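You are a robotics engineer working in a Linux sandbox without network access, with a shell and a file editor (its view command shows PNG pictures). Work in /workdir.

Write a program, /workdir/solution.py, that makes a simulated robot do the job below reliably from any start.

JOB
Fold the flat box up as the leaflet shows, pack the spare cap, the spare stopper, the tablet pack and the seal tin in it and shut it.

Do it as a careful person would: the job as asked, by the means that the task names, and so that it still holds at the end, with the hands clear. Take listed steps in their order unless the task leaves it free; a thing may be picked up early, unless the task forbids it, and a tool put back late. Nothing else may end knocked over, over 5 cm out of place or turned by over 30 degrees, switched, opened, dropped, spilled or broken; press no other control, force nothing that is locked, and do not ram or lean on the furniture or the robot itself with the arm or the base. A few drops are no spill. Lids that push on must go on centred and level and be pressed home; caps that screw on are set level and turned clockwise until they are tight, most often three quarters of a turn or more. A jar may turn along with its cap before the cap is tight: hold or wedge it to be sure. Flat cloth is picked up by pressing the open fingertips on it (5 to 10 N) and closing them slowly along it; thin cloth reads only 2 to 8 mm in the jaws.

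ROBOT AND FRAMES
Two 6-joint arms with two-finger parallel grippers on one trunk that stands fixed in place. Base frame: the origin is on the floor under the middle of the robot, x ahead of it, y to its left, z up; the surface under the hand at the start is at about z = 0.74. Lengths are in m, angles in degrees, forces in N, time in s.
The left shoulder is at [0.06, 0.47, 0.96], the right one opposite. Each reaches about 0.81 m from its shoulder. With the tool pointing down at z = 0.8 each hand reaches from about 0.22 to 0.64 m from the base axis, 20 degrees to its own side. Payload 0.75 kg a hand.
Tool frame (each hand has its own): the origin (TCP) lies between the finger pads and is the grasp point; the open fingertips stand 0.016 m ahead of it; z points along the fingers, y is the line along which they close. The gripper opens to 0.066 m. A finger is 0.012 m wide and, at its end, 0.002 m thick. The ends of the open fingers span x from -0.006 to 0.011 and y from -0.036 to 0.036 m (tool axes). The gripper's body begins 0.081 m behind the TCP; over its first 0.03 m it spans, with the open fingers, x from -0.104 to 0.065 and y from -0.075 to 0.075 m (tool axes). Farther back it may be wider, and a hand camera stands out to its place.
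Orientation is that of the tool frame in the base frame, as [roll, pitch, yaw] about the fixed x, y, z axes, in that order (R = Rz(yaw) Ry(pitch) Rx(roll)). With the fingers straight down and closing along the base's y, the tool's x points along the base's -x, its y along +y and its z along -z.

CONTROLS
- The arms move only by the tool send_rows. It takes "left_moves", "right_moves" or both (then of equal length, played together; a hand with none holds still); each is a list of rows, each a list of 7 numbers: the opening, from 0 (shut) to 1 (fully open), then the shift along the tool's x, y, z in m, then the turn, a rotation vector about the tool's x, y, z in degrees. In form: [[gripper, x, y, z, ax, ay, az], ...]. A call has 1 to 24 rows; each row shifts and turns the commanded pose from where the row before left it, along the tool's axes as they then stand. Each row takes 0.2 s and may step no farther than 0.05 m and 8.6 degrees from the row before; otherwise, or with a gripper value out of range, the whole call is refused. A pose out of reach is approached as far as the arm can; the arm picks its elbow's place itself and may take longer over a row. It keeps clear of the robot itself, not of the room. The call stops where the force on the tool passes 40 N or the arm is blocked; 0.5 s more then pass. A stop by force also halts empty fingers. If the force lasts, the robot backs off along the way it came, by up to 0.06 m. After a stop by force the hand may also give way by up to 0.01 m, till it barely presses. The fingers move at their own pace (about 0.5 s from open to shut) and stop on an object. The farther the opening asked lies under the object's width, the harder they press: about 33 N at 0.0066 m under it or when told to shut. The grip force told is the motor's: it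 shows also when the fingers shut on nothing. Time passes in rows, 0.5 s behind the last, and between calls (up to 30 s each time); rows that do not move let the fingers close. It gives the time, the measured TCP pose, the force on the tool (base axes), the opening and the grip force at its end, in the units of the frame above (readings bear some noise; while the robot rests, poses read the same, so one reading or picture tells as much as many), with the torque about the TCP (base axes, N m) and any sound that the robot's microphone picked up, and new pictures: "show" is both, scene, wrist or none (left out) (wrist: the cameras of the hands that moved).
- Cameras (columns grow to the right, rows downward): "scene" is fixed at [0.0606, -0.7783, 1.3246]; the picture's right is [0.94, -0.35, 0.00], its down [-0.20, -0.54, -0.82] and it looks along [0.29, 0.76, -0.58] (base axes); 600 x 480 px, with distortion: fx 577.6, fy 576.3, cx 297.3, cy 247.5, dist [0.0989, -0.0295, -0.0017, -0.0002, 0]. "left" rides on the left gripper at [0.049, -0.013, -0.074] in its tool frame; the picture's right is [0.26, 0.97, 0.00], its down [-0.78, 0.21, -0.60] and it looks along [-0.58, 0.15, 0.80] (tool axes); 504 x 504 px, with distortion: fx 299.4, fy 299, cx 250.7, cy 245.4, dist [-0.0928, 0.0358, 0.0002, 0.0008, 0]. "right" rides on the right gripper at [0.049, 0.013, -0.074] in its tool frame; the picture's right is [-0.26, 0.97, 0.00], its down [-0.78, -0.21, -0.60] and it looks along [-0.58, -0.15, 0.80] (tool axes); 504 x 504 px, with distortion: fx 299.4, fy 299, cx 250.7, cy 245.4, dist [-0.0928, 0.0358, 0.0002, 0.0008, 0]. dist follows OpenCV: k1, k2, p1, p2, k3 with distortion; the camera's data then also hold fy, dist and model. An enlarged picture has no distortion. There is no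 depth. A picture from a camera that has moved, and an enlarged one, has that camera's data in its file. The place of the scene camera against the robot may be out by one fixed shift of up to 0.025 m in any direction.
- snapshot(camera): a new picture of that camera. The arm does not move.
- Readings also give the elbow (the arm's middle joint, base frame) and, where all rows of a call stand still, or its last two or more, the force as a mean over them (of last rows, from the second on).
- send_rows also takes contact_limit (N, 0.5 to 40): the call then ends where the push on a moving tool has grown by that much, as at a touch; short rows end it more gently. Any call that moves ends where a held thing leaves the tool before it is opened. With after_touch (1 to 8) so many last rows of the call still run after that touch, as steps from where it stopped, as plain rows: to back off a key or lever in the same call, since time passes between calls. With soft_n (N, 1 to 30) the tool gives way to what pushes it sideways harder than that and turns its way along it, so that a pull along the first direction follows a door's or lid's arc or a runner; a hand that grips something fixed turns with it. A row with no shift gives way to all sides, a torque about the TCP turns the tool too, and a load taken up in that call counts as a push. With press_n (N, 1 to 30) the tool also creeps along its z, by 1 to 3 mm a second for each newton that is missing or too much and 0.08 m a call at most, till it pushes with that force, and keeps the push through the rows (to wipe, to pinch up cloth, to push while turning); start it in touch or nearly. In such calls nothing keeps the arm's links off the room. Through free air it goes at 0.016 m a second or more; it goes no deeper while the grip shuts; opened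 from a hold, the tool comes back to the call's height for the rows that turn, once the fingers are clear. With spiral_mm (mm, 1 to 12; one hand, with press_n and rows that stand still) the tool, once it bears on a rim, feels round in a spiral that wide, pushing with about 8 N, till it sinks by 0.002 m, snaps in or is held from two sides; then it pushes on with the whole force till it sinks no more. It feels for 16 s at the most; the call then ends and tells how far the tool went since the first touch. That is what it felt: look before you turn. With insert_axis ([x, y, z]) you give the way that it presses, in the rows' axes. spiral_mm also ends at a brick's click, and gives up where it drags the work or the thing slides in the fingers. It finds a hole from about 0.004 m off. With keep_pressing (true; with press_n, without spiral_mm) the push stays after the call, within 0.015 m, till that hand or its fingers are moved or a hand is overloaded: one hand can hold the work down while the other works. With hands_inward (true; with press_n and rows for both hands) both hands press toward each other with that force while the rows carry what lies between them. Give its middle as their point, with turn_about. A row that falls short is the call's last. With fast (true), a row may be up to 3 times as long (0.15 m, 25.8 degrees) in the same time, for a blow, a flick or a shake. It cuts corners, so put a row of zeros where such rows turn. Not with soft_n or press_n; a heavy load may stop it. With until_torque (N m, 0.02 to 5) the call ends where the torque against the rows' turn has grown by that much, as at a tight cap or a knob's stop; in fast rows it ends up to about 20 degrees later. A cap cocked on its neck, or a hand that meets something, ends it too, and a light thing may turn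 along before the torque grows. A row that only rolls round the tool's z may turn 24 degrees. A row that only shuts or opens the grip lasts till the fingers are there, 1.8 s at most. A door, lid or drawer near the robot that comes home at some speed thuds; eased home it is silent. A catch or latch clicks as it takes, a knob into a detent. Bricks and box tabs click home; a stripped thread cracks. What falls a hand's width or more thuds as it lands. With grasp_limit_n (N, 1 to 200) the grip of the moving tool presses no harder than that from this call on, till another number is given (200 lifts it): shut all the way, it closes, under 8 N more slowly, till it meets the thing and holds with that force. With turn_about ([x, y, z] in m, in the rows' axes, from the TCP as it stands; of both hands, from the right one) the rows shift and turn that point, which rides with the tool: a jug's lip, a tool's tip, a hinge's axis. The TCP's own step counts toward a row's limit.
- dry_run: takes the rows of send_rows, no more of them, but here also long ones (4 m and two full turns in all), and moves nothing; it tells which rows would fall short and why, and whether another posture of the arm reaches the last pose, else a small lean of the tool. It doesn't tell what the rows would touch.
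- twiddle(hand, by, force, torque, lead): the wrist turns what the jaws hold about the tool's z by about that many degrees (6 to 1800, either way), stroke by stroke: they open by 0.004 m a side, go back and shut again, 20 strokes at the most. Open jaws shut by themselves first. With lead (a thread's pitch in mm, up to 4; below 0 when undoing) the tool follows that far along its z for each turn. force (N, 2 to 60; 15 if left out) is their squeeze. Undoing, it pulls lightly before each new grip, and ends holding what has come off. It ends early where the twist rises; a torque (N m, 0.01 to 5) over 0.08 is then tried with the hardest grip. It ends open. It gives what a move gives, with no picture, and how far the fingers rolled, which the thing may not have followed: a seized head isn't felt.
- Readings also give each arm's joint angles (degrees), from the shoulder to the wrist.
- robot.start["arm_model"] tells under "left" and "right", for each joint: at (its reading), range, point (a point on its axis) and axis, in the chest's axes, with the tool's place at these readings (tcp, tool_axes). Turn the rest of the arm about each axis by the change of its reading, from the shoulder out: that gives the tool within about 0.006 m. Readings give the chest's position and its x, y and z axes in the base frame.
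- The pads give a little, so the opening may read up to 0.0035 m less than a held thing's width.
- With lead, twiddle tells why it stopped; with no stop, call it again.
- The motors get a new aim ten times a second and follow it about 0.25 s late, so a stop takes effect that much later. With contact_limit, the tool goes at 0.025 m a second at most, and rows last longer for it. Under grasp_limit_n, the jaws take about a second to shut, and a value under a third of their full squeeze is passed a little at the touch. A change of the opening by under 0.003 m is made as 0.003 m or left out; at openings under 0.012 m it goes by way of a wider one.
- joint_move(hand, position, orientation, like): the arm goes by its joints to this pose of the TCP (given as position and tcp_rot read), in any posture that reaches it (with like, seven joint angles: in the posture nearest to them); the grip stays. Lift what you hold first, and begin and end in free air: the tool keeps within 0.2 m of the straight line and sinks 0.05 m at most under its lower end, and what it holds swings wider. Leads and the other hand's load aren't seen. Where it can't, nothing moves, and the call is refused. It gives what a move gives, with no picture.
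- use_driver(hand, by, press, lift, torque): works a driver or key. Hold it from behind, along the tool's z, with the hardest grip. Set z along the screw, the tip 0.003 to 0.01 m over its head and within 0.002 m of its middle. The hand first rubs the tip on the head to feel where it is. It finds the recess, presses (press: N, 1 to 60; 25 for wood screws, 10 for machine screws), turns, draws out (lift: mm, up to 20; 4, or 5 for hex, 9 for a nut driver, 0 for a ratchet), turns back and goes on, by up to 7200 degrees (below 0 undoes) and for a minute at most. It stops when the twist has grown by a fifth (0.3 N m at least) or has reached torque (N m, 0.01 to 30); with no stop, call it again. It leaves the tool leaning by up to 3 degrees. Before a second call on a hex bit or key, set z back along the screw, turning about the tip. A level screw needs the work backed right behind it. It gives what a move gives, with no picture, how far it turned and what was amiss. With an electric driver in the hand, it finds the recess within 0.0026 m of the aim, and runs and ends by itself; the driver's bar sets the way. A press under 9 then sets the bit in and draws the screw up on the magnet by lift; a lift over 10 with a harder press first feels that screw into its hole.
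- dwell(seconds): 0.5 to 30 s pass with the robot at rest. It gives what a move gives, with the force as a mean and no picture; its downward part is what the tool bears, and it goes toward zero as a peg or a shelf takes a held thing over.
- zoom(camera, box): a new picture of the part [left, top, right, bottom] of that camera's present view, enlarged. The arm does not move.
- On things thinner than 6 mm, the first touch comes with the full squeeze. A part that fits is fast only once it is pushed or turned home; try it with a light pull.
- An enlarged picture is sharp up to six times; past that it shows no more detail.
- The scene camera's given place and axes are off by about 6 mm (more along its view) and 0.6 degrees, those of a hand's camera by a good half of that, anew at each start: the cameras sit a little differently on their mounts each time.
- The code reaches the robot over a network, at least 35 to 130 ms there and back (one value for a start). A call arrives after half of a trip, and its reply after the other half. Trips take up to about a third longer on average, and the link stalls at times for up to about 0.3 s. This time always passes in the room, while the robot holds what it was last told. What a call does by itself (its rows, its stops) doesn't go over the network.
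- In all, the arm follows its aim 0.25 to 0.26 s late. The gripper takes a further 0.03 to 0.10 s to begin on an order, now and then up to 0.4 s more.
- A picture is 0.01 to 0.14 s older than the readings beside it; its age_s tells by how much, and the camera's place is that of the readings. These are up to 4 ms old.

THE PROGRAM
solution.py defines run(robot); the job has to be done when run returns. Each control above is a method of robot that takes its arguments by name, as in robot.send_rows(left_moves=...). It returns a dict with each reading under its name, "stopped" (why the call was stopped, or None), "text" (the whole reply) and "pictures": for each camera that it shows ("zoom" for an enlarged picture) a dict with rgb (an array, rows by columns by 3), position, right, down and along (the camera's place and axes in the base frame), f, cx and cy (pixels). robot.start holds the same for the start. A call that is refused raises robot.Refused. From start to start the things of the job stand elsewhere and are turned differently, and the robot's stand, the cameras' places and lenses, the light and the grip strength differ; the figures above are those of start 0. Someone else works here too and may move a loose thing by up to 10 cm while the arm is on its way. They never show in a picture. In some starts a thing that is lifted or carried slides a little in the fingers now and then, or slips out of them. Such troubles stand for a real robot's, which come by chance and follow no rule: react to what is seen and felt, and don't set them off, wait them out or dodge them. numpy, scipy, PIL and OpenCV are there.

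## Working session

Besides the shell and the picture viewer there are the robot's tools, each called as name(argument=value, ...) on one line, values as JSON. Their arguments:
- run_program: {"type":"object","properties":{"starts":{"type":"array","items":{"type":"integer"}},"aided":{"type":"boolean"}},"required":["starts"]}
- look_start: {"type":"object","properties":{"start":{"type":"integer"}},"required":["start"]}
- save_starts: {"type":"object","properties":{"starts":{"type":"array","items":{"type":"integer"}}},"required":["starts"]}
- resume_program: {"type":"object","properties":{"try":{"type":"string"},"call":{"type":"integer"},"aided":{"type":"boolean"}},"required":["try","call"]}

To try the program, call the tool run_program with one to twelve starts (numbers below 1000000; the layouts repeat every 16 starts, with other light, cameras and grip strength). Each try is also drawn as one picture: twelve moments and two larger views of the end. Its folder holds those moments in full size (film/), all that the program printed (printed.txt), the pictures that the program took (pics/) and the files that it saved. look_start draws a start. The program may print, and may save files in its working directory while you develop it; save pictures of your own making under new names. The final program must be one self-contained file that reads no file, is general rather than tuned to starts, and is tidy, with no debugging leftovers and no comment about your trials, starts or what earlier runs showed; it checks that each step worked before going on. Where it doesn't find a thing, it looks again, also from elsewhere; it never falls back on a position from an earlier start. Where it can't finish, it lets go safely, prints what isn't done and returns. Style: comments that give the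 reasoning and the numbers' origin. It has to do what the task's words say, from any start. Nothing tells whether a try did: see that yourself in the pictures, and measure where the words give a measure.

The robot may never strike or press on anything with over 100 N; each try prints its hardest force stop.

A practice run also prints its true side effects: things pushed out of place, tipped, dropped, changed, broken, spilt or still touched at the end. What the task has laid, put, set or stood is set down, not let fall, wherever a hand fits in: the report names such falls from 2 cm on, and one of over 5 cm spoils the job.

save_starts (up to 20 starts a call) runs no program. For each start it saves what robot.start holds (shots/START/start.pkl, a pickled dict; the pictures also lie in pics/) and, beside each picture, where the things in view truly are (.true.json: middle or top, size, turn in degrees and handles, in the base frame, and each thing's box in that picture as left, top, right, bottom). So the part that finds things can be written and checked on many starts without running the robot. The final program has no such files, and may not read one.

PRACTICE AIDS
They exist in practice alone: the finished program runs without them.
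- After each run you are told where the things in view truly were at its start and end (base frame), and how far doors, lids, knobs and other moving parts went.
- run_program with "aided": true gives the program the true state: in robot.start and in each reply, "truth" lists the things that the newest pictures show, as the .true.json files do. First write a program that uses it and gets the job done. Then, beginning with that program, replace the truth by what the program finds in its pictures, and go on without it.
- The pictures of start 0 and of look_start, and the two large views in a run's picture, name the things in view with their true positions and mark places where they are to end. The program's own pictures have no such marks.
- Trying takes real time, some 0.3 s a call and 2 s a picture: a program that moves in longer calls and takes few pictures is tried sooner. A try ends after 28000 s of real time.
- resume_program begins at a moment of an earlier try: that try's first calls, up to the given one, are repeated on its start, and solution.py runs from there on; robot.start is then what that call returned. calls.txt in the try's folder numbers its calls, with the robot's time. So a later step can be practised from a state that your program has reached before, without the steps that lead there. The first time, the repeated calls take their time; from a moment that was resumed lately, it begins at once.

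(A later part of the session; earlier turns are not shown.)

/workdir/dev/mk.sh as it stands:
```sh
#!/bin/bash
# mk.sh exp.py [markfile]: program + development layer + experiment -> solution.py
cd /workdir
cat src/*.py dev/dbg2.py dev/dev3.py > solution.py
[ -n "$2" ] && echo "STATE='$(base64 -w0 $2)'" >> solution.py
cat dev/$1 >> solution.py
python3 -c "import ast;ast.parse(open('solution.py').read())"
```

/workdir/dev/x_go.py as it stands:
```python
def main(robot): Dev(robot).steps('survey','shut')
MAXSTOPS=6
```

```bash
cd /workdir; cat src/c_move.py src/f_shut.py src/g_job.py
```

```text
# --------------------------------------------------------------------------------------------------
# Moving
# --------------------------------------------------------------------------------------------------
PLATFORM = (190.0, 835.0)       # x of the front edge, z of the top of the plate that the arms stand on
FINGER_BALLS = 2 * len(FINGER)


class Stopped(Trouble):
    """The robot ended a call early."""


class Mover:
    """Plans and plays paths for one or both hands."""

    def __init__(self, robot):
        self.robot = robot
        self.reading = robot.start
        self.arms = {h: Arm(h, robot.start) for h in HANDS}
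        self.box, self.clicks, self.loaded = None, 0, False
        self.far_limit = lambda y: np.full(np.shape(y), 520.0)

    def take(self, reading):
        self.reading = reading
        self.clicks += str(reading.get("heard")).count("click")
        for arm in self.arms.values():
            arm.read(reading)

    def wait(self, seconds):
        self.take(self.robot.dwell(seconds=seconds))

    def room(self, arm, q, g):
        """The gap that the arm leaves to the platform and to the leaflet, which leans back by at least 1 in 2."""
        p, r = arm.balls(q, g)
        platform = np.hypot(np.maximum(p[:, 0] - PLATFORM[0], 0), np.maximum(p[:, 2] - PLATFORM[1], 0))
        leaflet = 0.9 * (self.far_limit(p[:, 1]) + 0.5 * (p[:, 2] - TABLE) - p[:, 0])
        return (np.minimum(platform, leaflet) - r).min()

    def apart(self, arm, q, g):
        """The gap to the other arm."""
        second = self.arms[other(arm.name)]
        (p, r), (p2, r2) = arm.balls(q, g), second.balls(second.aim, second.goal.g)
        return (norm(p[:, None] - p2, axis=2) - r2 - r[:, None]).min()

    def clearance(self, arm, q, g):
        """The gap to everything: the things on the table (up to 30 mm high), the box, the room and the other arm."""
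        p, r = arm.balls(q, g)
        gaps = np.minimum(p[:, 2] - TABLE - 30, self.box.distance(p) if self.box else np.inf)
        return min((gaps - r).min(), self.room(arm, q, g), self.apart(arm, q, g))

    def straight(self, arm, poses, pace):
        """Joint angles along straight lines through the poses, at `pace` mm a row at the most."""
        path, last, q = [], arm.goal, arm.aim
        for pose in poses:
            last = Pose(last.tcp + last.R @ pose.at, last.R, last.g, pose.at, last.push)
            n = int(np.ceil(max(norm(pose.p - last.p) / pace, deg(norm(logm(last.R.T @ pose.R))) / min(7, pace),
                                norm(pose.push - last.push) / 4, abs(pose.g - last.g) / max(2 * pace, 8), 1)))
            for i in range(1, n + 1):
                step = last.toward(pose, i / n)
                q = arm.solve(step, q)
                if not within(q) and not within(q, -3):
                    raise Trouble(f"the {arm.name} arm does not reach {step.p.round()}")
                path.append((q, step))
            last = pose
        return path

    def route(self, arm, pose):
        """A way through free air, straight in the joints, with the shoulder raised on the way as far as it takes."""
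        end = arm.solve(pose)
        if not within(end):
            raise Trouble(f"the {arm.name} arm does not reach {pose.p.round()}")
        enough = min(20, self.clearance(arm, arm.aim, arm.goal.g) - 2, self.clearance(arm, end, pose.g) - 2)
        ways = []
        for raised in (0, 8, 16, 26, 38):
            lift = rad(raised) * vec(0, -1, 0.5, 0, 0, 0)
            stops, way = [arm.aim, arm.aim + lift, end + lift, end], []
            for a, b in zip(stops, stops[1:]):
                n = np.ceil(max(norm(chain(a)[0] - chain(b)[0]) / 35, deg(np.abs(b - a)).max() / 7))
                way += list(np.linspace(a, b, int(n) + 1)[1:])
            way = way or [end]
            openings = np.linspace(arm.goal.g, pose.g, len(way) + 1)[1:]
            gap = min(self.clearance(arm, q, g) for q, g in zip(way, openings))
            ways.append((gap, [(q, pose.but(g=g)) for q, g in zip(way, openings)]))
            if gap >= enough:
                break
        gap, way = max(ways, key=lambda w: w[0])
        if gap < min(enough, 0) - 5:
            raise Trouble(f"the {arm.name} arm finds no free way to {pose.p.round()}")
        return way

    def play(self, paths, rest=0, show=None, **options):
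        """Sends the paths, stretched to one length, in as many calls as they need."""
        n = max(map(len, paths.values()))
        rows, shares = {h: [] for h in paths}, []
        for i in range(1, n + rest + 1):
            steps = {}
            for h, path in paths.items():
                arm, k = self.arms[h], min(i, n) * len(path) // n
                steps[h] = arm.step(*(path[k - 1] if k else (arm.aim, arm.goal)))
            parts = int(max(max(norm(d) / 48, deg(norm(w)) / 8.4) for d, _, w in steps.values())) + 1
            shares += [(min(i, n) - 1) / n] * parts
            for h, (d, R, w) in steps.items():
                for k in range(parts):
                    shift = (R @ expm(w * k / parts)).T @ d / parts / 1000
                    rows[h].append([float(x) for x in (np.clip(self.arms[h].goal.g / SPAN, 0, 1), *shift, *deg(w / parts))])
        for i in range(0, len(shares), 24):
            last = {"show": show} if show and i + 24 >= len(shares) else {}
            self.take(self.robot.send_rows(**{h + "_moves": r[i:i + 24] for h, r in rows.items()}, **options, **last))
            why = self.reading["stopped"]
            if why:
                # Any stop takes the commands of both hands back to where they are.
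                still = {h: [(arm.aim, arm.goal)] for h, arm in self.arms.items() if h not in paths}
                for arm in self.arms.values():
                    arm.settle()
                lost = re.search(r"row (\d+).*left the tool", why)
                if self.loaded or not lost:
                    raise Stopped(why)
                # Card that only ceases to press on a finger is no loss: both hands go on.
                if still:
                    self.play(still)
                share = shares[min(i + int(lost[1]), len(shares)) - 1]
                return self.play({h: path[int(share * len(path)):] for h, path in paths.items()}, rest, show, **options)
        for h in paths:
            # Near a straight wrist the arm may roll its forearm over; the same pose then has other angles.
            arm = self.arms[h]
            arm.aim = unchain(*chain(arm.aim)[:2], arm.q)

    def go(self, pace=30, rest=0, free=False, **targets):
        """Straight lines through one or more poses for each hand named; other keywords go to send_rows."""
        options = {k: targets.pop(k) for k in list(targets) if k not in HANDS}
        self.play({h: self.straight(self.arms[h], t if isinstance(t, list) else [t], pace) for h, t in targets.items()},
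                  rest, **options)
        if free:
            for h in targets:
                self.arms[h].learn()

    def move(self, hand, poses, pace=30, **options):
        self.go(pace, **{hand: poses}, **options)

    def travel(self, hand, pose):
        """Goes through free air.  Where the robot keeps clear of itself it cuts a command short without a word."""
        arm = self.arms[hand]
        if self.apart(arm, arm.solve(pose), pose.g) < 0:
            raise Trouble(f"the {other(hand)} hand is in the way")
        for _ in range(3):
            self.play({hand: self.route(arm, pose)})
            if norm(arm.point() - pose.p) < 16:
                return arm.learn()
            self.note(("short", hand, arm.point() - pose.p))
            arm.settle()
        raise Trouble(f"the {hand} hand does not get to {pose.p.round()}")

    def hover(self, hand, pose):
        """Travels to a pose.  If the other hand only waits in the air nearby, it first makes room: more for work than
        for a look."""
        arm, needed = self.arms[hand], 40 if pose.tcp[2] > TABLE + 180 else 150
        if self.arms[other(hand)].goal.tcp[2] > TABLE + 170 and self.apart(arm, arm.solve(pose), pose.g) < needed:
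            self.stand_by(other(hand))
        self.travel(hand, pose)

    def grip(self, hand, g, limit=None):
        """Only the fingers move; a row without a step lasts till they are there.  Returns the opening."""
        arm = self.arms[hand]
        arm.goal = arm.goal.but(g=g)
        options = {"grasp_limit_n": limit} if limit else {}
        self.take(self.robot.send_rows(**{hand + "_moves": [[g / SPAN, 0, 0, 0, 0, 0, 0]] * 2}, **options))
        return arm.width

    def lift_clear(self, *hands, height=90):
        """Takes the push off and goes straight up."""
        goals = {h: self.arms[h].goal for h in hands}
        self.go(20, **{h: [p.slack(4 * UP), p.slack(max(TABLE + height - p.p[2], 5) * UP)] for h, p in goals.items()})

    def stand_by(self, *hands):
        for h in hands:
            side = self.arms[h].side
            pose = Pose(vec(310, 370 * side, TABLE + 170), rot_z(rad(-30 * side)) @ DOWN, self.arms[h].goal.g)
            if norm(self.arms[h].goal.tcp - pose.tcp) > 5:
                self.travel(h, pose)

    def viewpoint(self, hand, target, offset, heading):
        """The pose that puts the hand's camera at target + offset, with the picture's lower edge toward `heading`.

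        The target shows 24 degrees off the tool's z, in the middle of the part that the open fingers leave free.
        """
        R = tool(-offset, np.cross(UP, heading)) @ rot_y(rad(24))
        return Pose(target + offset, R, SPAN, at=self.arms[hand].mount[0])


# --------------------------------------------------------------------------------------------------
# Packing and shutting.  The lid has no catch: it stays shut by the friction of its flap, which
# springs against the front wall.  So the flap is left short of square and is pushed in by a finger.
# --------------------------------------------------------------------------------------------------
class Packer(Folder):
    def way_in(self, box, item, behind):
        """Where the fingertips pass on their way to a thing's place; from behind, they have to get over the raised lid."""
        u, v = item.spot
        return ([box.at(u, -270, 185), box.at(u, -140, 185)] if behind else []) + [box.at(u, v, 70)]

    def pack(self, item):
        hand, there = self.pick(item, self.box.at(*item.spot, CARD), self.box.yaw + item.closing)
        here = self.arms[hand].goal.p
        way = self.way_in(self.box, item, self.box.local(here)[1] < -90)
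        self.carry(hand, [here * LEVEL + (TABLE + 62) * UP] + way, there)
        self.set_down(hand, item, there, item.width + 8)

    def on_front(self, box, g):
        """The left fingers either side of the front wall, leaning out of the lid's way."""
        return Pose(box.at(-43, 70.8, 33), tool(-box.way(-1, 0, 1), box.way(0, 1)), g)

    def on_lid(self, box, back, lid, reach=122):
        """The open right hand's front fingertip on the lid, `reach` from its crease."""
        box = box.bent({"back": back, "lid": lid})
        # While the lid leans back, its end bears on the finger's outer face, which slopes by 22.6 degrees.
        lean = np.interp(back + lid, (60, 152), (50, 34))
        face = box.way(0, -np.sin(rad(lean - 22.6)), np.cos(rad(lean - 22.6)))
        tip = box.at(0, -117 - reach, 0, "lid") if 90 - back - lid < lean - 22.6 else box.at(0, -255, 0, "lid") - (138 - reach) * face
        return Pose(tip, tool(-box.way(0, -np.tan(rad(lean)), 1), box.way(0, 1)), SPAN, (0, SPAN / 2 + 2, TIP))

    def on_corner(self, box, lid, press=3.5, push=0):
        """The right hand's front fingertip on the lid, its rear one behind the back wall.

        The front one slides toward the crease as the lid goes down; its friction then keeps the box from sliding away.
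        """
        front = box.bent({"back": 90, "lid": lid}).at(0, -117 - np.interp(lid, (46, 70), (55, 50)), 0, "lid")
        span = front - box.at(0, np.interp(lid, (46, 66), (-81, -76.5)), 37)
        g = norm(span) - 1
        return Pose(front, tool(np.cross(span, box.way(1, 0)), span), g, (0, g / 2 + 1, TIP), box.way(0, push, -press))

    def on_flap(self, box, place, lean=67, press=0, push=0):
        """The left hand's upper fingertip at a place; the lower one stands 14.2 mm behind it.

        When that one meets the front wall, the flap is bent just far enough to pass inside, however the soft arms yield.
        """
        R, g = tool(-box.way(0, np.tan(rad(lean)), 1), box.way(0, 1)), 14.2 / np.cos(rad(lean)) - 2
        return Pose(place, R, g, (0, -g / 2 - 2, TIP), box.way(0, -push, -press))

    def last_keys(self, box):
        """The box cannot be slid once the lid is up, so all that follows has to be within reach from one place."""
        right = [self.on_lid(box, 44, 2), self.on_lid(box, 91, 44), self.on_corner(box, 46), self.on_corner(box, 92)]
        left = [self.on_front(box, 30), self.on_flap(box, box.at(0, 105, 115)), self.on_flap(box, box.at(0, 62, 51), 62)]
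        keys = [("right", p) for p in right] + [("left", p) for p in left]
        for item in self.items:
            hand, R = HANDS[int(item.place[1] < 0)], rot_z(rad(box.yaw + item.closing + 90)) @ DOWN
            leaning = [self.either(hand, Pose(box.at(*item.spot, 70), R @ rot_y(rad(a)), item.width)) for a in (-15, 15)]
            keys.append((hand, max(leaning, key=lambda p: self.margin(hand, p))))
        return keys + self.back_keys(box)

    def lower_lid(self):
        """While the left hand holds the tray, the right one tips the lid over till the wings enter."""
        back, lid = self.box.angles["back"], self.box.angles["lid"]
        on_lid, hold = lambda *a: self.on_lid(self.box, *a), self.on_front(self.box, 30)
        self.hover("left", hold.but(80 * UP))
        self.move("left", hold, 12, free=True)
        self.grip("left", 0, 25)
        self.move("left", hold.but(g=0, push=-8 * UP, lead=False), 5)
        self.note("holding")
        self.hover("right", on_lid(back, lid).but(self.box.way(0, -70, 40)))
        self.move("right", on_lid(back, lid).but(self.box.way(0, -15)), 15, free=True)
        self.move("right", [on_lid(a, np.clip(lid, 10, 44)) for a in np.linspace(back, 90, 7)], 15)
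        self.note("up")
        self.move("right", [on_lid(91, a) for a in np.linspace(np.clip(lid, 10, 44), 44, 4)], 12)
        self.note("44")
        self.move("right", [on_lid(90, 44, 90), on_lid(90, 45, 55).but(push=-2.5 * UP), self.on_corner(self.box, 45, 3)], 8)
        self.note("46")
        self.move("left", hold.but(g=0), 50)
        self.grip("left", 18)
        self.move("left", [hold.but(self.box.way(*w), g=18) for w in ((0, 2, 21), (0, 60, 26), (0, 130, 60))], 15)
        self.note("left off")
        self.move("right", [self.on_corner(self.box, a) for a in (53, 60, 67)], 3, rest=2)
        self.note("67")
        self.box = self.box.bent({"back": 90, "lid": 67})
        self.look(0, 60, ["lid"], ["left"])

    def tuck_flap(self):
        """The left hand pushes the flap in and takes it down behind the front wall, while the right one backs the box up."""
        box = self.box
        left, right = lambda *a: self.on_flap(box, *a), lambda *a: self.on_corner(box, *a)
        touch, out = box.at(0, -254.9 - 22, 0, "flap"), box.way(0, 0, -1, "flap")
        self.hover("left", left(touch + 45 * out))
        self.move("left", left(touch + 6 * out), 10, free=True)
        self.note("near")
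        self.move("left", left(touch - out), 3)
        self.note("touch")
        self.go(3, left=left(box.at(0, 66, 72), 67, 1.5, 4), right=right(69, 2.5, 4))
        self.note("half")
        self.go(3, rest=1, left=left(box.at(0, 62, 67), 67, 2, 9.5), right=right(71, 2, 9.5))
        self.note("clamped")
        self.go(3, left=left(box.at(0, 62, 51), 62, 2.5, 9.5), right=right(79, 3, 9.5))
        self.note("down")
        self.go(3, left=[left(box.at(0, 64, 51), 62, 1, 4), left(box.at(0, 76, 54), 62)], right=[right(80, 4, 4), right(81, 5)])
        self.note("in")
        self.move("left", left(box.at(0, 110, 90), 62))

    def shut_lid(self):
        """Presses just hard enough to bring the lid flush; one that then still stands ajar is pressed harder."""
        ajar = self.box.angles["back"] + self.box.angles["lid"] > 160
        if ajar:
            self.hover("right", self.on_corner(self.box, 80, 0).but(50 * UP))
        else:
            self.lower_lid()
            self.tuck_flap()
        self.move("right", [self.on_corner(self.box, 82, 5), self.on_corner(self.box, 90, 15 if ajar else 9)], 3)
        self.wait(HOLD)
        self.note("pressed")
        self.move("right", self.on_corner(self.box, 90, 0).but(self.box.way(0, -4, 6)), 4)
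        self.lift_clear("right")
        self.wait(8)


# --------------------------------------------------------------------------------------------------
# The job
# --------------------------------------------------------------------------------------------------
class Job(Packer):
    def until(self, done, act, check, tries):
        """Acts and checks till the step is done; a stop or a slip only costs a try."""
        for _ in range(tries):
            if done():
                return
            try:
                act()
            except Trouble as trouble:
                self.note(("trouble", str(trouble)[:150]))
                self.let_go()
            check()
        if not done():
            raise Trouble("it did not work in several tries")

    def let_go(self):
        """Takes all pushes off, opens the fingers a little and backs both hands up."""
        self.loaded = False
        for hand, arm in self.arms.items():
            try:
                self.move(hand, arm.goal.slack(g=min(arm.width + 12, SPAN)), 50, rest=2)
                self.lift_clear(hand, height=120)
            except Trouble:
                continue

    def clear_table(self):
        for item in sorted(self.items, key=lambda i: (i.place[1] < 0, -abs(i.place[1]))):
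            self.until(lambda: not self.in_the_way(item), lambda: self.park(item), lambda: self.check_on(item), 4)
        self.look()

    def check_on(self, *things):
        place = np.mean([item.place for item in things], axis=0)
        pictures = self.from_above(HANDS[int(place[1] < -60)], place, 300)
        for item in things:
            item.update(pictures, 200) or self.hunt(item)

    def sides(self):
        # The far one comes first: upright it takes less room, so the box can then lie farther from the robot.
        for s in (FAR, NEAR):
            self.raise_panel("left", ("side", s), 30, 77, 12, (0, -30))

    def ears(self):
        for name, s in product(("front ear", "back ear"), (NEAR, FAR)):
            ear = (name, s)
            self.until(lambda: self.box.angles[ear] > 68, lambda: self.fold_ear(ear),
                       lambda: self.look(70 * s, 80 if name == "front ear" else -80, [ear]), 3)

    def front(self):
        self.until(lambda: self.box.latched, self.fold_front, lambda: self.look(0, 90, FRONT, or_else=[LATCHED]), 7)
        self.box = self.box.bent(LATCHED)
        self.look()

    def wings(self):
        for s in (FAR, NEAR):
            self.raise_panel("right", ("wing", s), -198, 98, 9, (-10 * s, -140, 28), lean=8 * (s == FAR))

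    def flap(self):
        self.raise_panel("right", "flap", 0, 58, 12, (0, -168), lean_out=20, lean_side=0, roll=-1, g=36)

    def back(self):
        self.arrange(self.last_keys)
        self.until(lambda: self.box.angles["back"] > 35, self.raise_back, lambda: self.look(0, -120, ["back", "lid"]), 5)

    def packed(self, item):
        return norm((item.place - self.box.at(*item.spot)) * LEVEL) < 9

    def fill(self):
        def pack_all():
            for item in self.items:
                self.until(lambda: self.packed(item), lambda: self.pack(item), lambda: self.check_on(item), 4)

        self.until(lambda: all(map(self.packed, self.items)), pack_all, lambda: self.check_on(*self.items), 2)
        self.look(0, -40, ["back", "lid"])

    def shut(self):
        def check():
            # The hands keep clear of a lid that may have sprung open again.
            self.box = self.box.bent({"back": 51, "lid": 44, "flap": 55})
            self.look(0, -30, ["back", "lid", "flap"], or_else=[{"back": 88, "lid": 92, "flap": 85}])

        self.until(lambda: self.box.angles["back"] + self.box.angles["lid"] > 176, self.shut_lid, check, 5)


STEPS = ((Job.survey, "finding the box and the things"), (Job.clear_table, "making room"),
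         (Job.sides, "folding the sides up"), (Job.ears, "folding the ears in"), (Job.front, "locking the front wall"),
         (Job.wings, "folding the lid's wings"), (Job.flap, "folding the lid's flap"), (Job.back, "raising the back wall"),
         (Job.fill, "packing the four things"), (Job.shut, "shutting the lid"))


def run(robot):
    job = Job(robot)
    for i, (step, _) in enumerate(STEPS):
        try:
            step(job)
        except (Trouble, robot.Refused) as trouble:
            job.let_go()
            print(f"Not done: {', '.join(name for _, name in STEPS[i:])} ({trouble}).")
            return
    print("The box is folded, packed and shut.")
```

```bash
cd /workdir; cat src/f_fold.py
```

```text
# --------------------------------------------------------------------------------------------------
# Folding.  A crease yields at about 14 degrees; bent farther and held for some seconds, it springs
# back to 0.58 of the angle.  So each panel is bent well past the angle that it is to keep.
# --------------------------------------------------------------------------------------------------
KEPT = 0.58
HOLD = 4.0
HOOKED = (52, 42, 65)           # where front wall, wall top and inner wall spring back to from their locked place


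class Crease:
    """Axes at one place of a crease: `out` along the unbent panel, `up` off it, `side` along it toward the hand's side."""

    def __init__(self, box, hand, panel, along):
        parent, out, distance = CREASES[panel]
        self.origin = box.at(*(vec(*out) * distance + along * np.abs(out[::-1])), CARD / 2, parent)
        self.out, self.up = box.way(*out, 0, parent), box.way(0, 0, 1, parent)
        self.axis = np.cross(self.out, self.up)
        self.side = self.axis * np.sign(self.axis @ box.way(0.01, 1)) * (1 if hand == "left" else -1)
        # The inner wall's tabs are not counted.
        self.width = (OUTLINES[panel] @ out).max() - distance - 3.1 * (panel == "inner")

    def at(self, out, up):
        return self.origin + out * self.out + up * self.up

    def turn(self, angle):
        return expm(rad(angle) * self.axis)

    def hand(self, lean_out, lean_side, roll):
        """Fingers that close across the crease; returns the axes and which finger (sign of y) is the outer one."""
        z = -(self.up + np.tan(rad(lean_side)) * self.side)
        R = self.turn(-lean_out) @ tool(z, np.cross(z, -roll * self.side))
        return R, np.sign(R[:, 1] @ self.out)


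class Pinch:
    """Starts a fold in card that lies flat, where no finger gets under it.

    One fingertip presses on the card inside the crease, the other stands on the table against the panel's edge.
    Closing them while the hand rolls up lifts the edge by friction.
    """

    def __init__(self, box, hand, panel, along, lean=0):
        self.crease = c = Crease(Box(box.centre, box.yaw), hand, panel, along)
        self.R, self.outer = c.hand(0, lean, -1)
        # The inner wall's bend is shared by two creases.
        self.peak = 48 if panel == "inner" else 30
        # The outer fingertip lands 4.5 mm off the edge.
        self.foot = c.at(c.width + 4.5 - SPAN, 5 * np.sin(rad(lean)) + CARD / 2)

    def pose(self, tilt, g=SPAN, share=0.0, up=0.0, press=26, apart=SPAN, shove=0):
        """The hand tilted about the inner fingertip; `share` of the press goes to the outer one."""
        R = self.crease.turn(tilt) @ self.R
        return Pose(self.foot + up * UP + R[:, 1] * self.outer * apart * share, R, g,
                    (0, self.outer * apart * (share - 0.5), TIP), -press * UP - shove * self.crease.out, press == 0)

    def keys(self):
        return [self.pose(-7, share=1, up=4.5), self.pose(2, up=80), self.pose(0.72 * self.peak - 3, apart=55)]


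class Push:
    """Bends a panel whose edge stands off the table, with the pad of the outer one of the open fingers."""

    def __init__(self, box, hand, panel, along, lean_out=8, lean_side=20, roll=1, g=SPAN):
        self.crease, self.g, self.first = Crease(box, hand, panel, along), g, max(box.angles[panel], 0)
        self.R, self.outer = self.crease.hand(lean_out, lean_side, roll)
        self.rest = 5 * np.sin(rad(lean_side))

    def tip(self, out, up, push=(0, 0, 0)):
        return Pose(self.crease.at(out, up + self.rest), self.R, self.g, (0, self.outer * self.g / 2, TIP), push)

    def pose(self, angle):
        """The fingertip hangs a little below the edge; the crease takes about 5 N there, and at first the finger
        also has to press inward, so that the edge does not slide off it."""
        c, a = self.crease, rad(angle)
        push = c.turn(angle) @ (5 * c.up - np.interp(angle, (30, 65), (6, 0)) * c.out)
        under = np.interp(angle, (30, 90), (np.clip(c.width * np.sin(rad(self.first)) - 4, 6, 12), 11))
        if angle < 90:
            return self.tip(c.width * np.cos(a) + 1, max(c.width * np.sin(a) - under, -3), push)
        return self.tip((c.width - under) * np.cos(a) + 1.5 * np.sin(a), (c.width - under) * np.sin(a) - 1.5 * np.cos(a), push)


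class Folder(Worker):
    def against(self, hand, poses, pace, share=0.7, **options):
        """Moves one hand while the other, which pins the box, leans against its push."""
        held = self.arms[other(hand)].goal
        self.go(pace, **{hand: poses, other(hand): [held.but(push=held.push * UP - share * p.push * LEVEL) for p in poses]}, **options)

    def pinch_up(self, hand, pinch, squeeze=19):
        arm, c, pose, peak = self.arms[hand], pinch.crease, pinch.pose, pinch.peak

        def heights():
            return np.array([arm.point((0, s * pinch.outer * arm.width / 2, TIP))[2] for s in (-1, 1)])

        self.hover(hand, pose(2, up=80, press=0))
        self.move(hand, pose(2, up=12, press=0), 20, free=True)
        # Both tips have to bear, which they do only within a degree of tilt; so each is first touched down alone.
        self.move(hand, [pose(2, press=0), pose(2)], 5)
        floor = heights()
        self.move(hand, pose(-7, share=1, up=4.5, press=22), 3)
        floor[1] = heights()[1]
        level = deg((floor[1] - floor[0]) / SPAN)
        for _ in range(4):
            self.move(hand, pose(level, share=0.2), 2)
            off = heights() - floor
            if off[0] < 0.25 and off[1] < 0.6:
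                break
            level -= deg((off[1] - off[0] - 0.2) / SPAN)
        self.move(hand, pose(level, 53, 0.1, apart=61), 50, grasp_limit_n=14)
        self.note(("squeezed", round(level, 1), _, floor - TABLE, self.reading[hand + "_finger_force"]))
        inside = arm.width - c.width
        pinch.foot = pinch.foot + c.out * ((arm.point((0, -pinch.outer * arm.width / 2, TIP)) - pinch.foot) @ c.out)

        def bent(angle, under, **more):
            reach = vec(inside + c.width * np.cos(rad(angle)), c.width * np.sin(rad(angle)))
            return pose(level + deg(np.arctan2(reach[1], reach[0])), min(norm(reach) - under, SPAN), apart=norm(reach), **more)

        # The edge holds by friction up to about a degree for each newton of squeeze; the inner tip would slide
        # under so hard a squeeze, were the hand not shoved against it.
        self.move(hand, [bent(3, 10, shove=3.5), bent(7, 10, shove=7)], 50)
        self.move(hand, [bent(a, 13, shove=7, press=min(25 + a / 5, 28)) for a in np.arange(8, peak + 1, 1.5)], 50, rest=5, grasp_limit_n=squeeze)
        self.note(("peak", self.reading[hand + "_finger_force"]))
        self.move(hand, [bent(0.73 * peak, 8, press=22), bent(peak / 3, 0, press=14), bent(peak / 5, -7, press=8)], 4)
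        clear = bent(peak / 5, -9, press=0)
        self.move(hand, [clear.but(4 * UP), clear.but(70 * UP + 5 * c.out)], 15)

    def push_over(self, hand, push, top):
        first, c = push.first, push.crease
        start = push.pose(first)
        self.hover(hand, start.slack(8 * c.out + 80 * UP))
        self.move(hand, start.slack(8 * c.out + 4 * UP), 15, free=True)
        self.against(hand, [start.slack(), start.but(push=-7 * c.out if first < 30 else start.push)], 5)
        self.note("edge")
        self.against(hand, [push.pose(a) for a in np.linspace(first, top, int((top - first) / 12) + 2)], 4.5)
        self.wait(HOLD)
        self.note("held")
        self.against(hand, [push.pose(a).slack() for a in np.linspace(top, KEPT * top - 14, 5)], 8)
        self.lift_clear(hand)

    def raise_panel(self, hand, panel, along, goal, spare, pin, lean=0, **how):
        """Brings a panel from flat to `goal` degrees, or up to `spare` less."""
        top = goal / KEPT
        u, v = self.box.local(Crease(self.box, hand, panel, along).origin)[:2]

        def keys(box):
            pinch, push = Pinch(box, hand, panel, along, lean), Push(box, hand, panel, along, **how)
            starting = pinch.keys() if box.angles[panel] < 5 else []
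            return [(hand, p) for p in starting + [push.pose(push.first).but(8 * push.crease.out), push.pose(top)]] + [
                (other(hand), self.holder(box, other(hand), *pin))]

        def act():
            self.arrange(keys)
            if self.box.angles[panel] < 5:
                self.pinch_up(hand, Pinch(self.box, hand, panel, along, lean))
                self.box = self.box.bent({panel: 11})
            else:
                self.pin(other(hand), self.holder(self.box, other(hand), *pin))
                self.push_over(hand, Push(self.box, hand, panel, along, **how), top)
                self.lift_clear(other(hand))
                self.box = self.box.bent({panel: goal})

        self.until(lambda: self.box.angles[panel] > goal - spare, act, lambda: self.look(u, v, [panel]), 7)

    def peg(self, box, ear, angle, off=0, push=0):
        """The outer fingertip behind an ear at this angle, 40 mm from its crease.

        The hand leans so that only the tip touches, low down: pushed higher up, the side tips inward and the ear jams on
        the flat wall under it.
        """
        hand, s = HANDS[ear[0] == "back ear"], ear[1]
        side, c, a = self.arms[hand].side, Crease(box, hand, ear, s * 108), rad(angle)
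        z = -box.way(s * np.interp(angle, (50, 146), (0.07, -0.15)), 0.33 * side, 1)
        R, g = tool(z, np.cross(z, box.way(0, side))), np.interp(angle, (0, 50), (SPAN, 36))
        # The fingertip is 12 mm wide and 2 mm thick.
        off += CARD / 2 + 6 * abs(np.sin(a)) + 2 * max(-np.cos(a), 0)
        at = (0, np.sign(R[:, 1] @ box.way(s, 0)) * g / 2, TIP)
        return Pose(c.origin + c.turn(angle) @ (40 * c.out - off * c.up), R, g, at, push * c.turn(angle) @ c.up)

    def base_pin(self, box, hand):
        return self.holder(box, hand, 0, 5, 32, 12) if hand == "left" else self.holder(box, hand, 0, -30)

    def tray_keys(self, box):
        keys = [(h, self.base_pin(box, h)) for h in HANDS]
        for hand, name in zip(HANDS, ("front ear", "back ear")):
            keys += [(hand, self.peg(box, (name, s), a, 14).but(up * UP)) for s in (NEAR, FAR) for a, up in ((0, 60), (0, 0), (145, 0))]
        return keys + self.front_keys(box)

    def fold_ear(self, ear, top=146):
        """A finger sweeps round the ear's crease like a peg."""
        hand = HANDS[ear[0] == "back ear"]
        self.arrange(self.tray_keys)
        first, peg = self.box.angles[ear], lambda *a, **k: self.peg(self.box, ear, *a, **k)
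        self.pin(other(hand), self.base_pin(self.box, other(hand)), 18)
        self.hover(hand, peg(first, 14).but(60 * UP))
        self.move(hand, peg(first, 14), 15, free=True)
        self.move(hand, [peg(first + a, push=2.5) for a in (0, 12, 24, 36)], 7)
        self.note("begun")
        self.move(hand, [peg(a, push=2.5) for a in np.linspace(first + 36, top, 9)], 7)
        self.wait(HOLD)
        self.note("held")
        self.move(hand, [peg(a) for a in np.linspace(top, KEPT * top - 15, 5)], 10)
        self.lift_clear(*HANDS)
        self.box = self.box.bent({ear: KEPT * top})

    def on_inner(self, box, angles, g, lean, force=0, radius=33, off=1.5, finger=-1):
        """A left fingertip on the inner wall's outer face, for these angles of front wall, wall top and inner wall."""
        box = box.bent(zip(FRONT, angles))
        R = tool(-box.way(0, np.tan(rad(lean)), 1), box.way(0, 1))
        return Pose(box.at(38, 124 + radius, CARD / 2 - off, "inner"), R, g, (0, finger * g / 2 - 1, TIP), box.way(0, 0, force, "inner"))

    def clamp(self, box, g, up, press=0):
        """The right hand's inner fingertip on the base at the foot of the near side, the other finger outside it."""
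        c = Crease(box, "right", ("side", NEAR), -12)
        R, outer = c.hand(-3, 20, 1)
        return Pose(c.at(-4.5, up + 3.2), R, g, (0, -outer * g / 2, TIP), -press * UP, press == 0)

    def on_top(self, box):
        """The shut right hand on the wall top, leaning away from the left one."""
        z = -box.way(-0.62, -0.3, 1)
        return self.either("right", Pose(box.at(-60, 69, 49), tool(z, np.cross(z, box.way(0, 1))), 0))

    def front_keys(self, box):
        pinch = Pinch(box, "left", "inner", 0)
        left = pinch.keys() + [self.on_inner(box, (0, 0, 0), 36, 48, radius=50, finger=1),
                               self.on_inner(box, (89, 75, 20), 36, 30, finger=1), self.on_inner(box, (90, 92, 60), 30, 0)]
        return [("left", p) for p in left] + [("right", self.clamp(box, 44, 0)), ("right", self.on_top(box))]

    def clamp_side(self):
        """Pins the box and holds the near side upright, so that its ear stops the front wall at 90 degrees."""
        tip, inward = lambda *a: self.clamp(self.box, *a), self.box.way(1, 0)
        self.hover("right", tip(44, 90).but(8 * inward))
        self.move("right", [tip(44, 45).but(8 * inward), tip(44, 8).but(2 * inward)], 15, free=True)
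        self.move("right", [tip(44, 0), tip(44, 0, 20)], 6)
        self.move("right", [tip(g, 0, 20) for g in (36, 28, 20, 12, 4, 0)], 8, grasp_limit_n=20)
        self.note("clamped")

    def roll_front(self):
        """The outer finger slides under the inner wall, raises the front wall and bends the wall top over."""
        outer = lambda angles, lean, force=0, **more: self.on_inner(self.box, angles, 36, lean, force, finger=1, **more)
        start = outer((0, 0, 0), 48, radius=51)
        self.hover("left", start.but(80 * UP))
        self.move("left", start.but(12 * UP), free=True)
        self.move("left", [start.but(3.5 * UP), outer((0, 0, 0), 48, radius=34).but(3.5 * UP)], 5)
        self.note("under")
        # The angles are those in which the three creases yield under a push on the inner wall.
        self.against("left", [outer(*step) for step in (
            ((3, 14, 8), 48, 2), ((12, 20, 12), 48, 3), ((25, 22, 13), 45, 3), ((40, 22, 13), 40, 3), ((55, 22, 13), 35, 3),
            ((70, 22, 13), 30, 3), ((88, 24, 14), 30, 4), ((89, 40, 17), 30, 6), ((89, 55, 18), 30, 6), ((89, 75, 20), 30, 6))], 6, 0.5)
        self.wait(2)
        self.note("rolled")
        self.against("left", [outer(angles, 30) for angles in ((85, 60, 15), (65, 48, 10), (45, 38, 6))], 10)
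        self.move("left", self.arms["left"].goal.but(self.box.way(0, 15, 30)))
        self.box = self.box.bent(zip(FRONT, (52, 43, 10)))

    def draw_down(self):
        """The fingers straddle the front wall and draw the inner wall down against it."""
        first, inner = [self.box.angles[k] for k in FRONT], lambda *a, **k: self.on_inner(self.box, *a, **k)
        if first[1] + first[2] < 80:
            start = inner(first, 36, 25, off=12)
            way = [inner(np.maximum(first, angles), *more) for angles, *more in (
                (first, 36, 25, 0), ((70, 55, 13), 40, 20, 3), ((88, 65, 17), 45, 15, 5), ((89, 75, 20), 45, 10, 6), ((89, 92, 28), 44, 6, 7))]
        else:
            # A wall that has been down before stands bent like a hook; the outer finger has to set it upright.
            start = inner(HOOKED, 52, 42, off=10)
            way = [inner((front, *HOOKED[1:]), g, lean).but(push=self.box.way(0, -force))
                   for front, g, lean, force in ((52, 42, 42, 0), (70, 39, 26, 3), (89, 39, 8, 4))]
        self.hover("left", start.but(45 * UP))
        self.move("left", start, 15, free=True)
        self.against("left", way, 5, 0.5, grasp_limit_n=12)
        self.note("hooked")
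        for angles, g in (((89, 92, 45), 37), ((90, 92, 60), 30)):
            self.against("left", [inner(angles, g, 0).but(push=self.box.way(0, 4, -8), lead=False)], 4, 0.6)
            self.note(angles)

    def lock_front(self):
        """The left hand pinches the two walls together, so lightly that the inner one can slide, and the right hand
        presses on the wall top till both tabs click.  A tab that stands on the rim of its slot is eased and pinched again."""
        pinch = Pose(self.box.at(38, 69, 17), self.arms["left"].goal.R, 0, push=-4 * UP, lead=False)
        self.against("left", [pinch.but(g=22), pinch], 50, grasp_limit_n=10)
        self.note("pinched")
        held = self.arms["right"].goal.slack(g=44)
        self.move("right", held, 10)
        self.move("right", held.but(self.box.way(10, 0, 60)), 15)
        self.box, self.clicks = self.box.bent(zip(FRONT, (89, 80, 95))), 0
        press = lambda force: self.on_top(self.box).but(push=-force * UP, lead=force == 0)
        self.hover("right", press(0).but(self.box.way(-60, -60, 60)))
        self.move("right", press(0).but(20 * UP), 20, free=True)
        self.move("right", press(0), 6)
        for force, squeeze in ((28, 0), (30, 14), (32, 20), (33, 14)):
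            if squeeze:
                self.move("right", press(8), 6, rest=2)
                self.move("right", press(20), 6)
                self.grip("left", 0, squeeze)
            self.move("right", press(force), 6, rest=3)
            self.note(("pressed", self.clicks))
            self.grip("left", 18)
            self.wait(1)
            self.note(("opened", self.clicks))
            if self.clicks > 1:
                break
        self.move("left", pinch.slack(g=30), 50)
        self.move("right", press(0).but(30 * UP), 10)
        self.lift_clear(*HANDS)
        self.box = self.box.bent(zip(FRONT, HOOKED))

    def fold_front(self):
        self.arrange(self.front_keys)
        front, top, inner = (self.box.angles[k] for k in FRONT)
        if front < 25 and self.box.at(0, 165, 0, "inner")[2] < TABLE + 6:
            self.pinch_up("left", Pinch(self.box, "left", "inner", 0), 16)
            self.box = self.box.bent({"top": 10, "inner": 6})
            return
        self.clamp_side()
        if front + top < 60:
            self.roll_front()
            self.look(0, 100, FRONT, ["left"])
            if self.box.angles["front"] < 30:
                raise Trouble("the finger missed the front wall")
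        self.draw_down()
        self.lock_front()

    def on_flap_edge(self, box, back, g, up=0):
        box = box.bent({"back": 0.8 * back, "lid": 0.25 * back})
        R = tool(box.way(0, 1, -0.15, "flap"), box.way(0, 0, 1, "flap"))
        return Pose(box.at(0, -277 - up, CARD / 2, "flap"), R, g)

    def lift_lid(self, top=40):
        """The right hand takes the flap and lifts the lid till it stays off the table."""
        grip = lambda *a: self.on_flap_edge(self.box, *a)
        self.hover("right", grip(0, 30, 70))
        self.move("right", grip(0, 30), 15, free=True)
        self.grip("right", 0, 15)
        self.move("right", [grip(a, 0) for a in np.linspace(0, top, 7)], 10)
        self.wait(3)
        self.note("lifted")
        self.move("right", [grip(a, 0) for a in np.linspace(top, 0.4 * top, 4)], 10)
        self.move("right", [grip(0.4 * top, 30), grip(0.4 * top, 30, 45)], 15)
        self.box = self.box.bent({"back": 11, "lid": 1})

    def under_lid(self, box, back, lid, under=14, off=0):
        """The pad of the right hand's rear finger on the lid's outer face, at its end."""
        box = box.bent({"back": back, "lid": lid})
        R = tool(-box.way(0, -np.tan(rad(40)), 1), box.way(0, 1))
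        way = R[:, 2] if R[:, 2] @ box.way(0, 0, -1, "lid") > 0 else box.way(0, 1, 0, "lid")
        return Pose(box.at(0, -255, -off, "lid") + under * way, R, SPAN, (0, -SPAN / 2, TIP))

    def back_keys(self, box):
        right = [self.on_flap_edge(box, 0, 30), self.on_flap_edge(box, 0, 30, 70), self.on_flap_edge(box, 40, 0),
                 self.under_lid(box, 11, 1, 10, 8), self.under_lid(box, 92, 12)]
        return [("right", p) for p in right] + [("left", self.holder(box, "left", 0, -5, 28))]

    def raise_back(self):
        self.pin("left", self.holder(self.box, "left", 0, -5, 28), 14)
        if self.box.at(0, -255, 0, "lid")[2] < TABLE + 20:
            self.lift_lid()
        else:
            back, lid = self.box.angles["back"], self.box.angles["lid"]
            start = self.under_lid(self.box, back, lid, 10, 8)
            self.hover("right", start.but(self.box.way(0, -45, 70)))
            self.move("right", [start.but(self.box.way(0, -20, 10)), start], 15, free=True)
            self.move("right", [self.under_lid(self.box, a, 12) for a in np.linspace(back, 92, 13)], 12)
            self.wait(HOLD)
            self.note("held")
            self.move("right", [self.under_lid(self.box, a, 4) for a in np.linspace(90, 45, 7)], 20)
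            self.move("right", self.arms["right"].goal.but(self.box.way(0, -50, 30)))
            self.box = self.box.bent({"back": 44, "lid": 2})
        self.lift_clear("left")
```

```bash
cd /workdir; cat dev/go.sh dev/ex.sh dev/f.sh; ls dev; cat dev/dev.py 2>/dev/null | head -150
```

```text
#!/bin/bash
# go.sh first last [run mark]
cd /workdir; echo "def main(robot): Dev(robot).steps('$1','$2')" > dev/x_go.py; [ -n "$EXTRA" ] && echo "$EXTRA" >> dev/x_go.py
if [ -n "$3" ]; then dev/mk.sh x_go.py runs/$3/mark_$4.pkl; grep "MARK $4" runs/$3/log.txt; else dev/mk.sh x_go.py; fi
#!/bin/bash
# ex.sh run mark-or-call  < body of main(j): experiment from any note of a run
cd /workdir; m=runs/$1/mark_$2.pkl
[ -f $m ] || { m=/tmp/mark.pkl; python3 -c "import pickle;open('$m','wb').write(pickle.load(open('runs/$1/marks.pkl','rb'))[$2])"; }
{ echo "MAXSTOPS=${MAXSTOPS:-0}"; echo "def main(robot):"; echo "    j=self=Dev(robot); j.restore(base64.b64decode(STATE))"; sed 's/^/    /'; } > dev/x_go.py
dev/mk.sh x_go.py $m; python3 -c "import pickle;print('resume $1 call',pickle.load(open('$m','rb'))[0])"
#!/bin/bash
# f.sh run_startN first last : log lines of these calls
sed 's/np.float64//g; s/the force on the tool passed its limit at//; s/(the readings are from.*the me/../' /workdir/runs/$1/log.txt | grep -v "STOP\|SOUND" | awk -v a=$2 -v b=$3 '($1+0>=a && $1+0<=b)' | cut -c1-${W:-175}
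b.sh
bias.pkl
blank_rect.png
box.py
cal.pkl
cal_0.pkl
cal_1.pkl
cal_10.pkl
cal_11.pkl
cal_13.pkl
cal_3.pkl
cal_7.pkl
cal_9.pkl
check.py
core.py
core_v1.py
data.py
dbg.py
dbg2.py
dev3.py
errfit.py
errfit2.py
errfit3.py
ex.sh
exp.py
exphead.py
f.sh
fake.py
fake2.py
flat.py
fold.py
fold_v1.py
geo0.py
go.sh
ident.py
ident2.py
ident3.py
kin.py
l.sh
lib0.py
log.txt
mk.sh
mont.py
overview.py
pics.py
plan_view.py
planv.py
plot.py
poses.pkl
rect.py
s.sh
stiff.py
t1.py
t2.py
t_bias.py
t_bias2.py
t_bias3.py
t_cal.py
t_col.py
t_gap.py
t_item.py
t_keys.py
t_look.py
t_map.py
t_over.py
t_stop.py
t_tip.py
trace.py
x_a.py
x_cal.py
x_go.py
```

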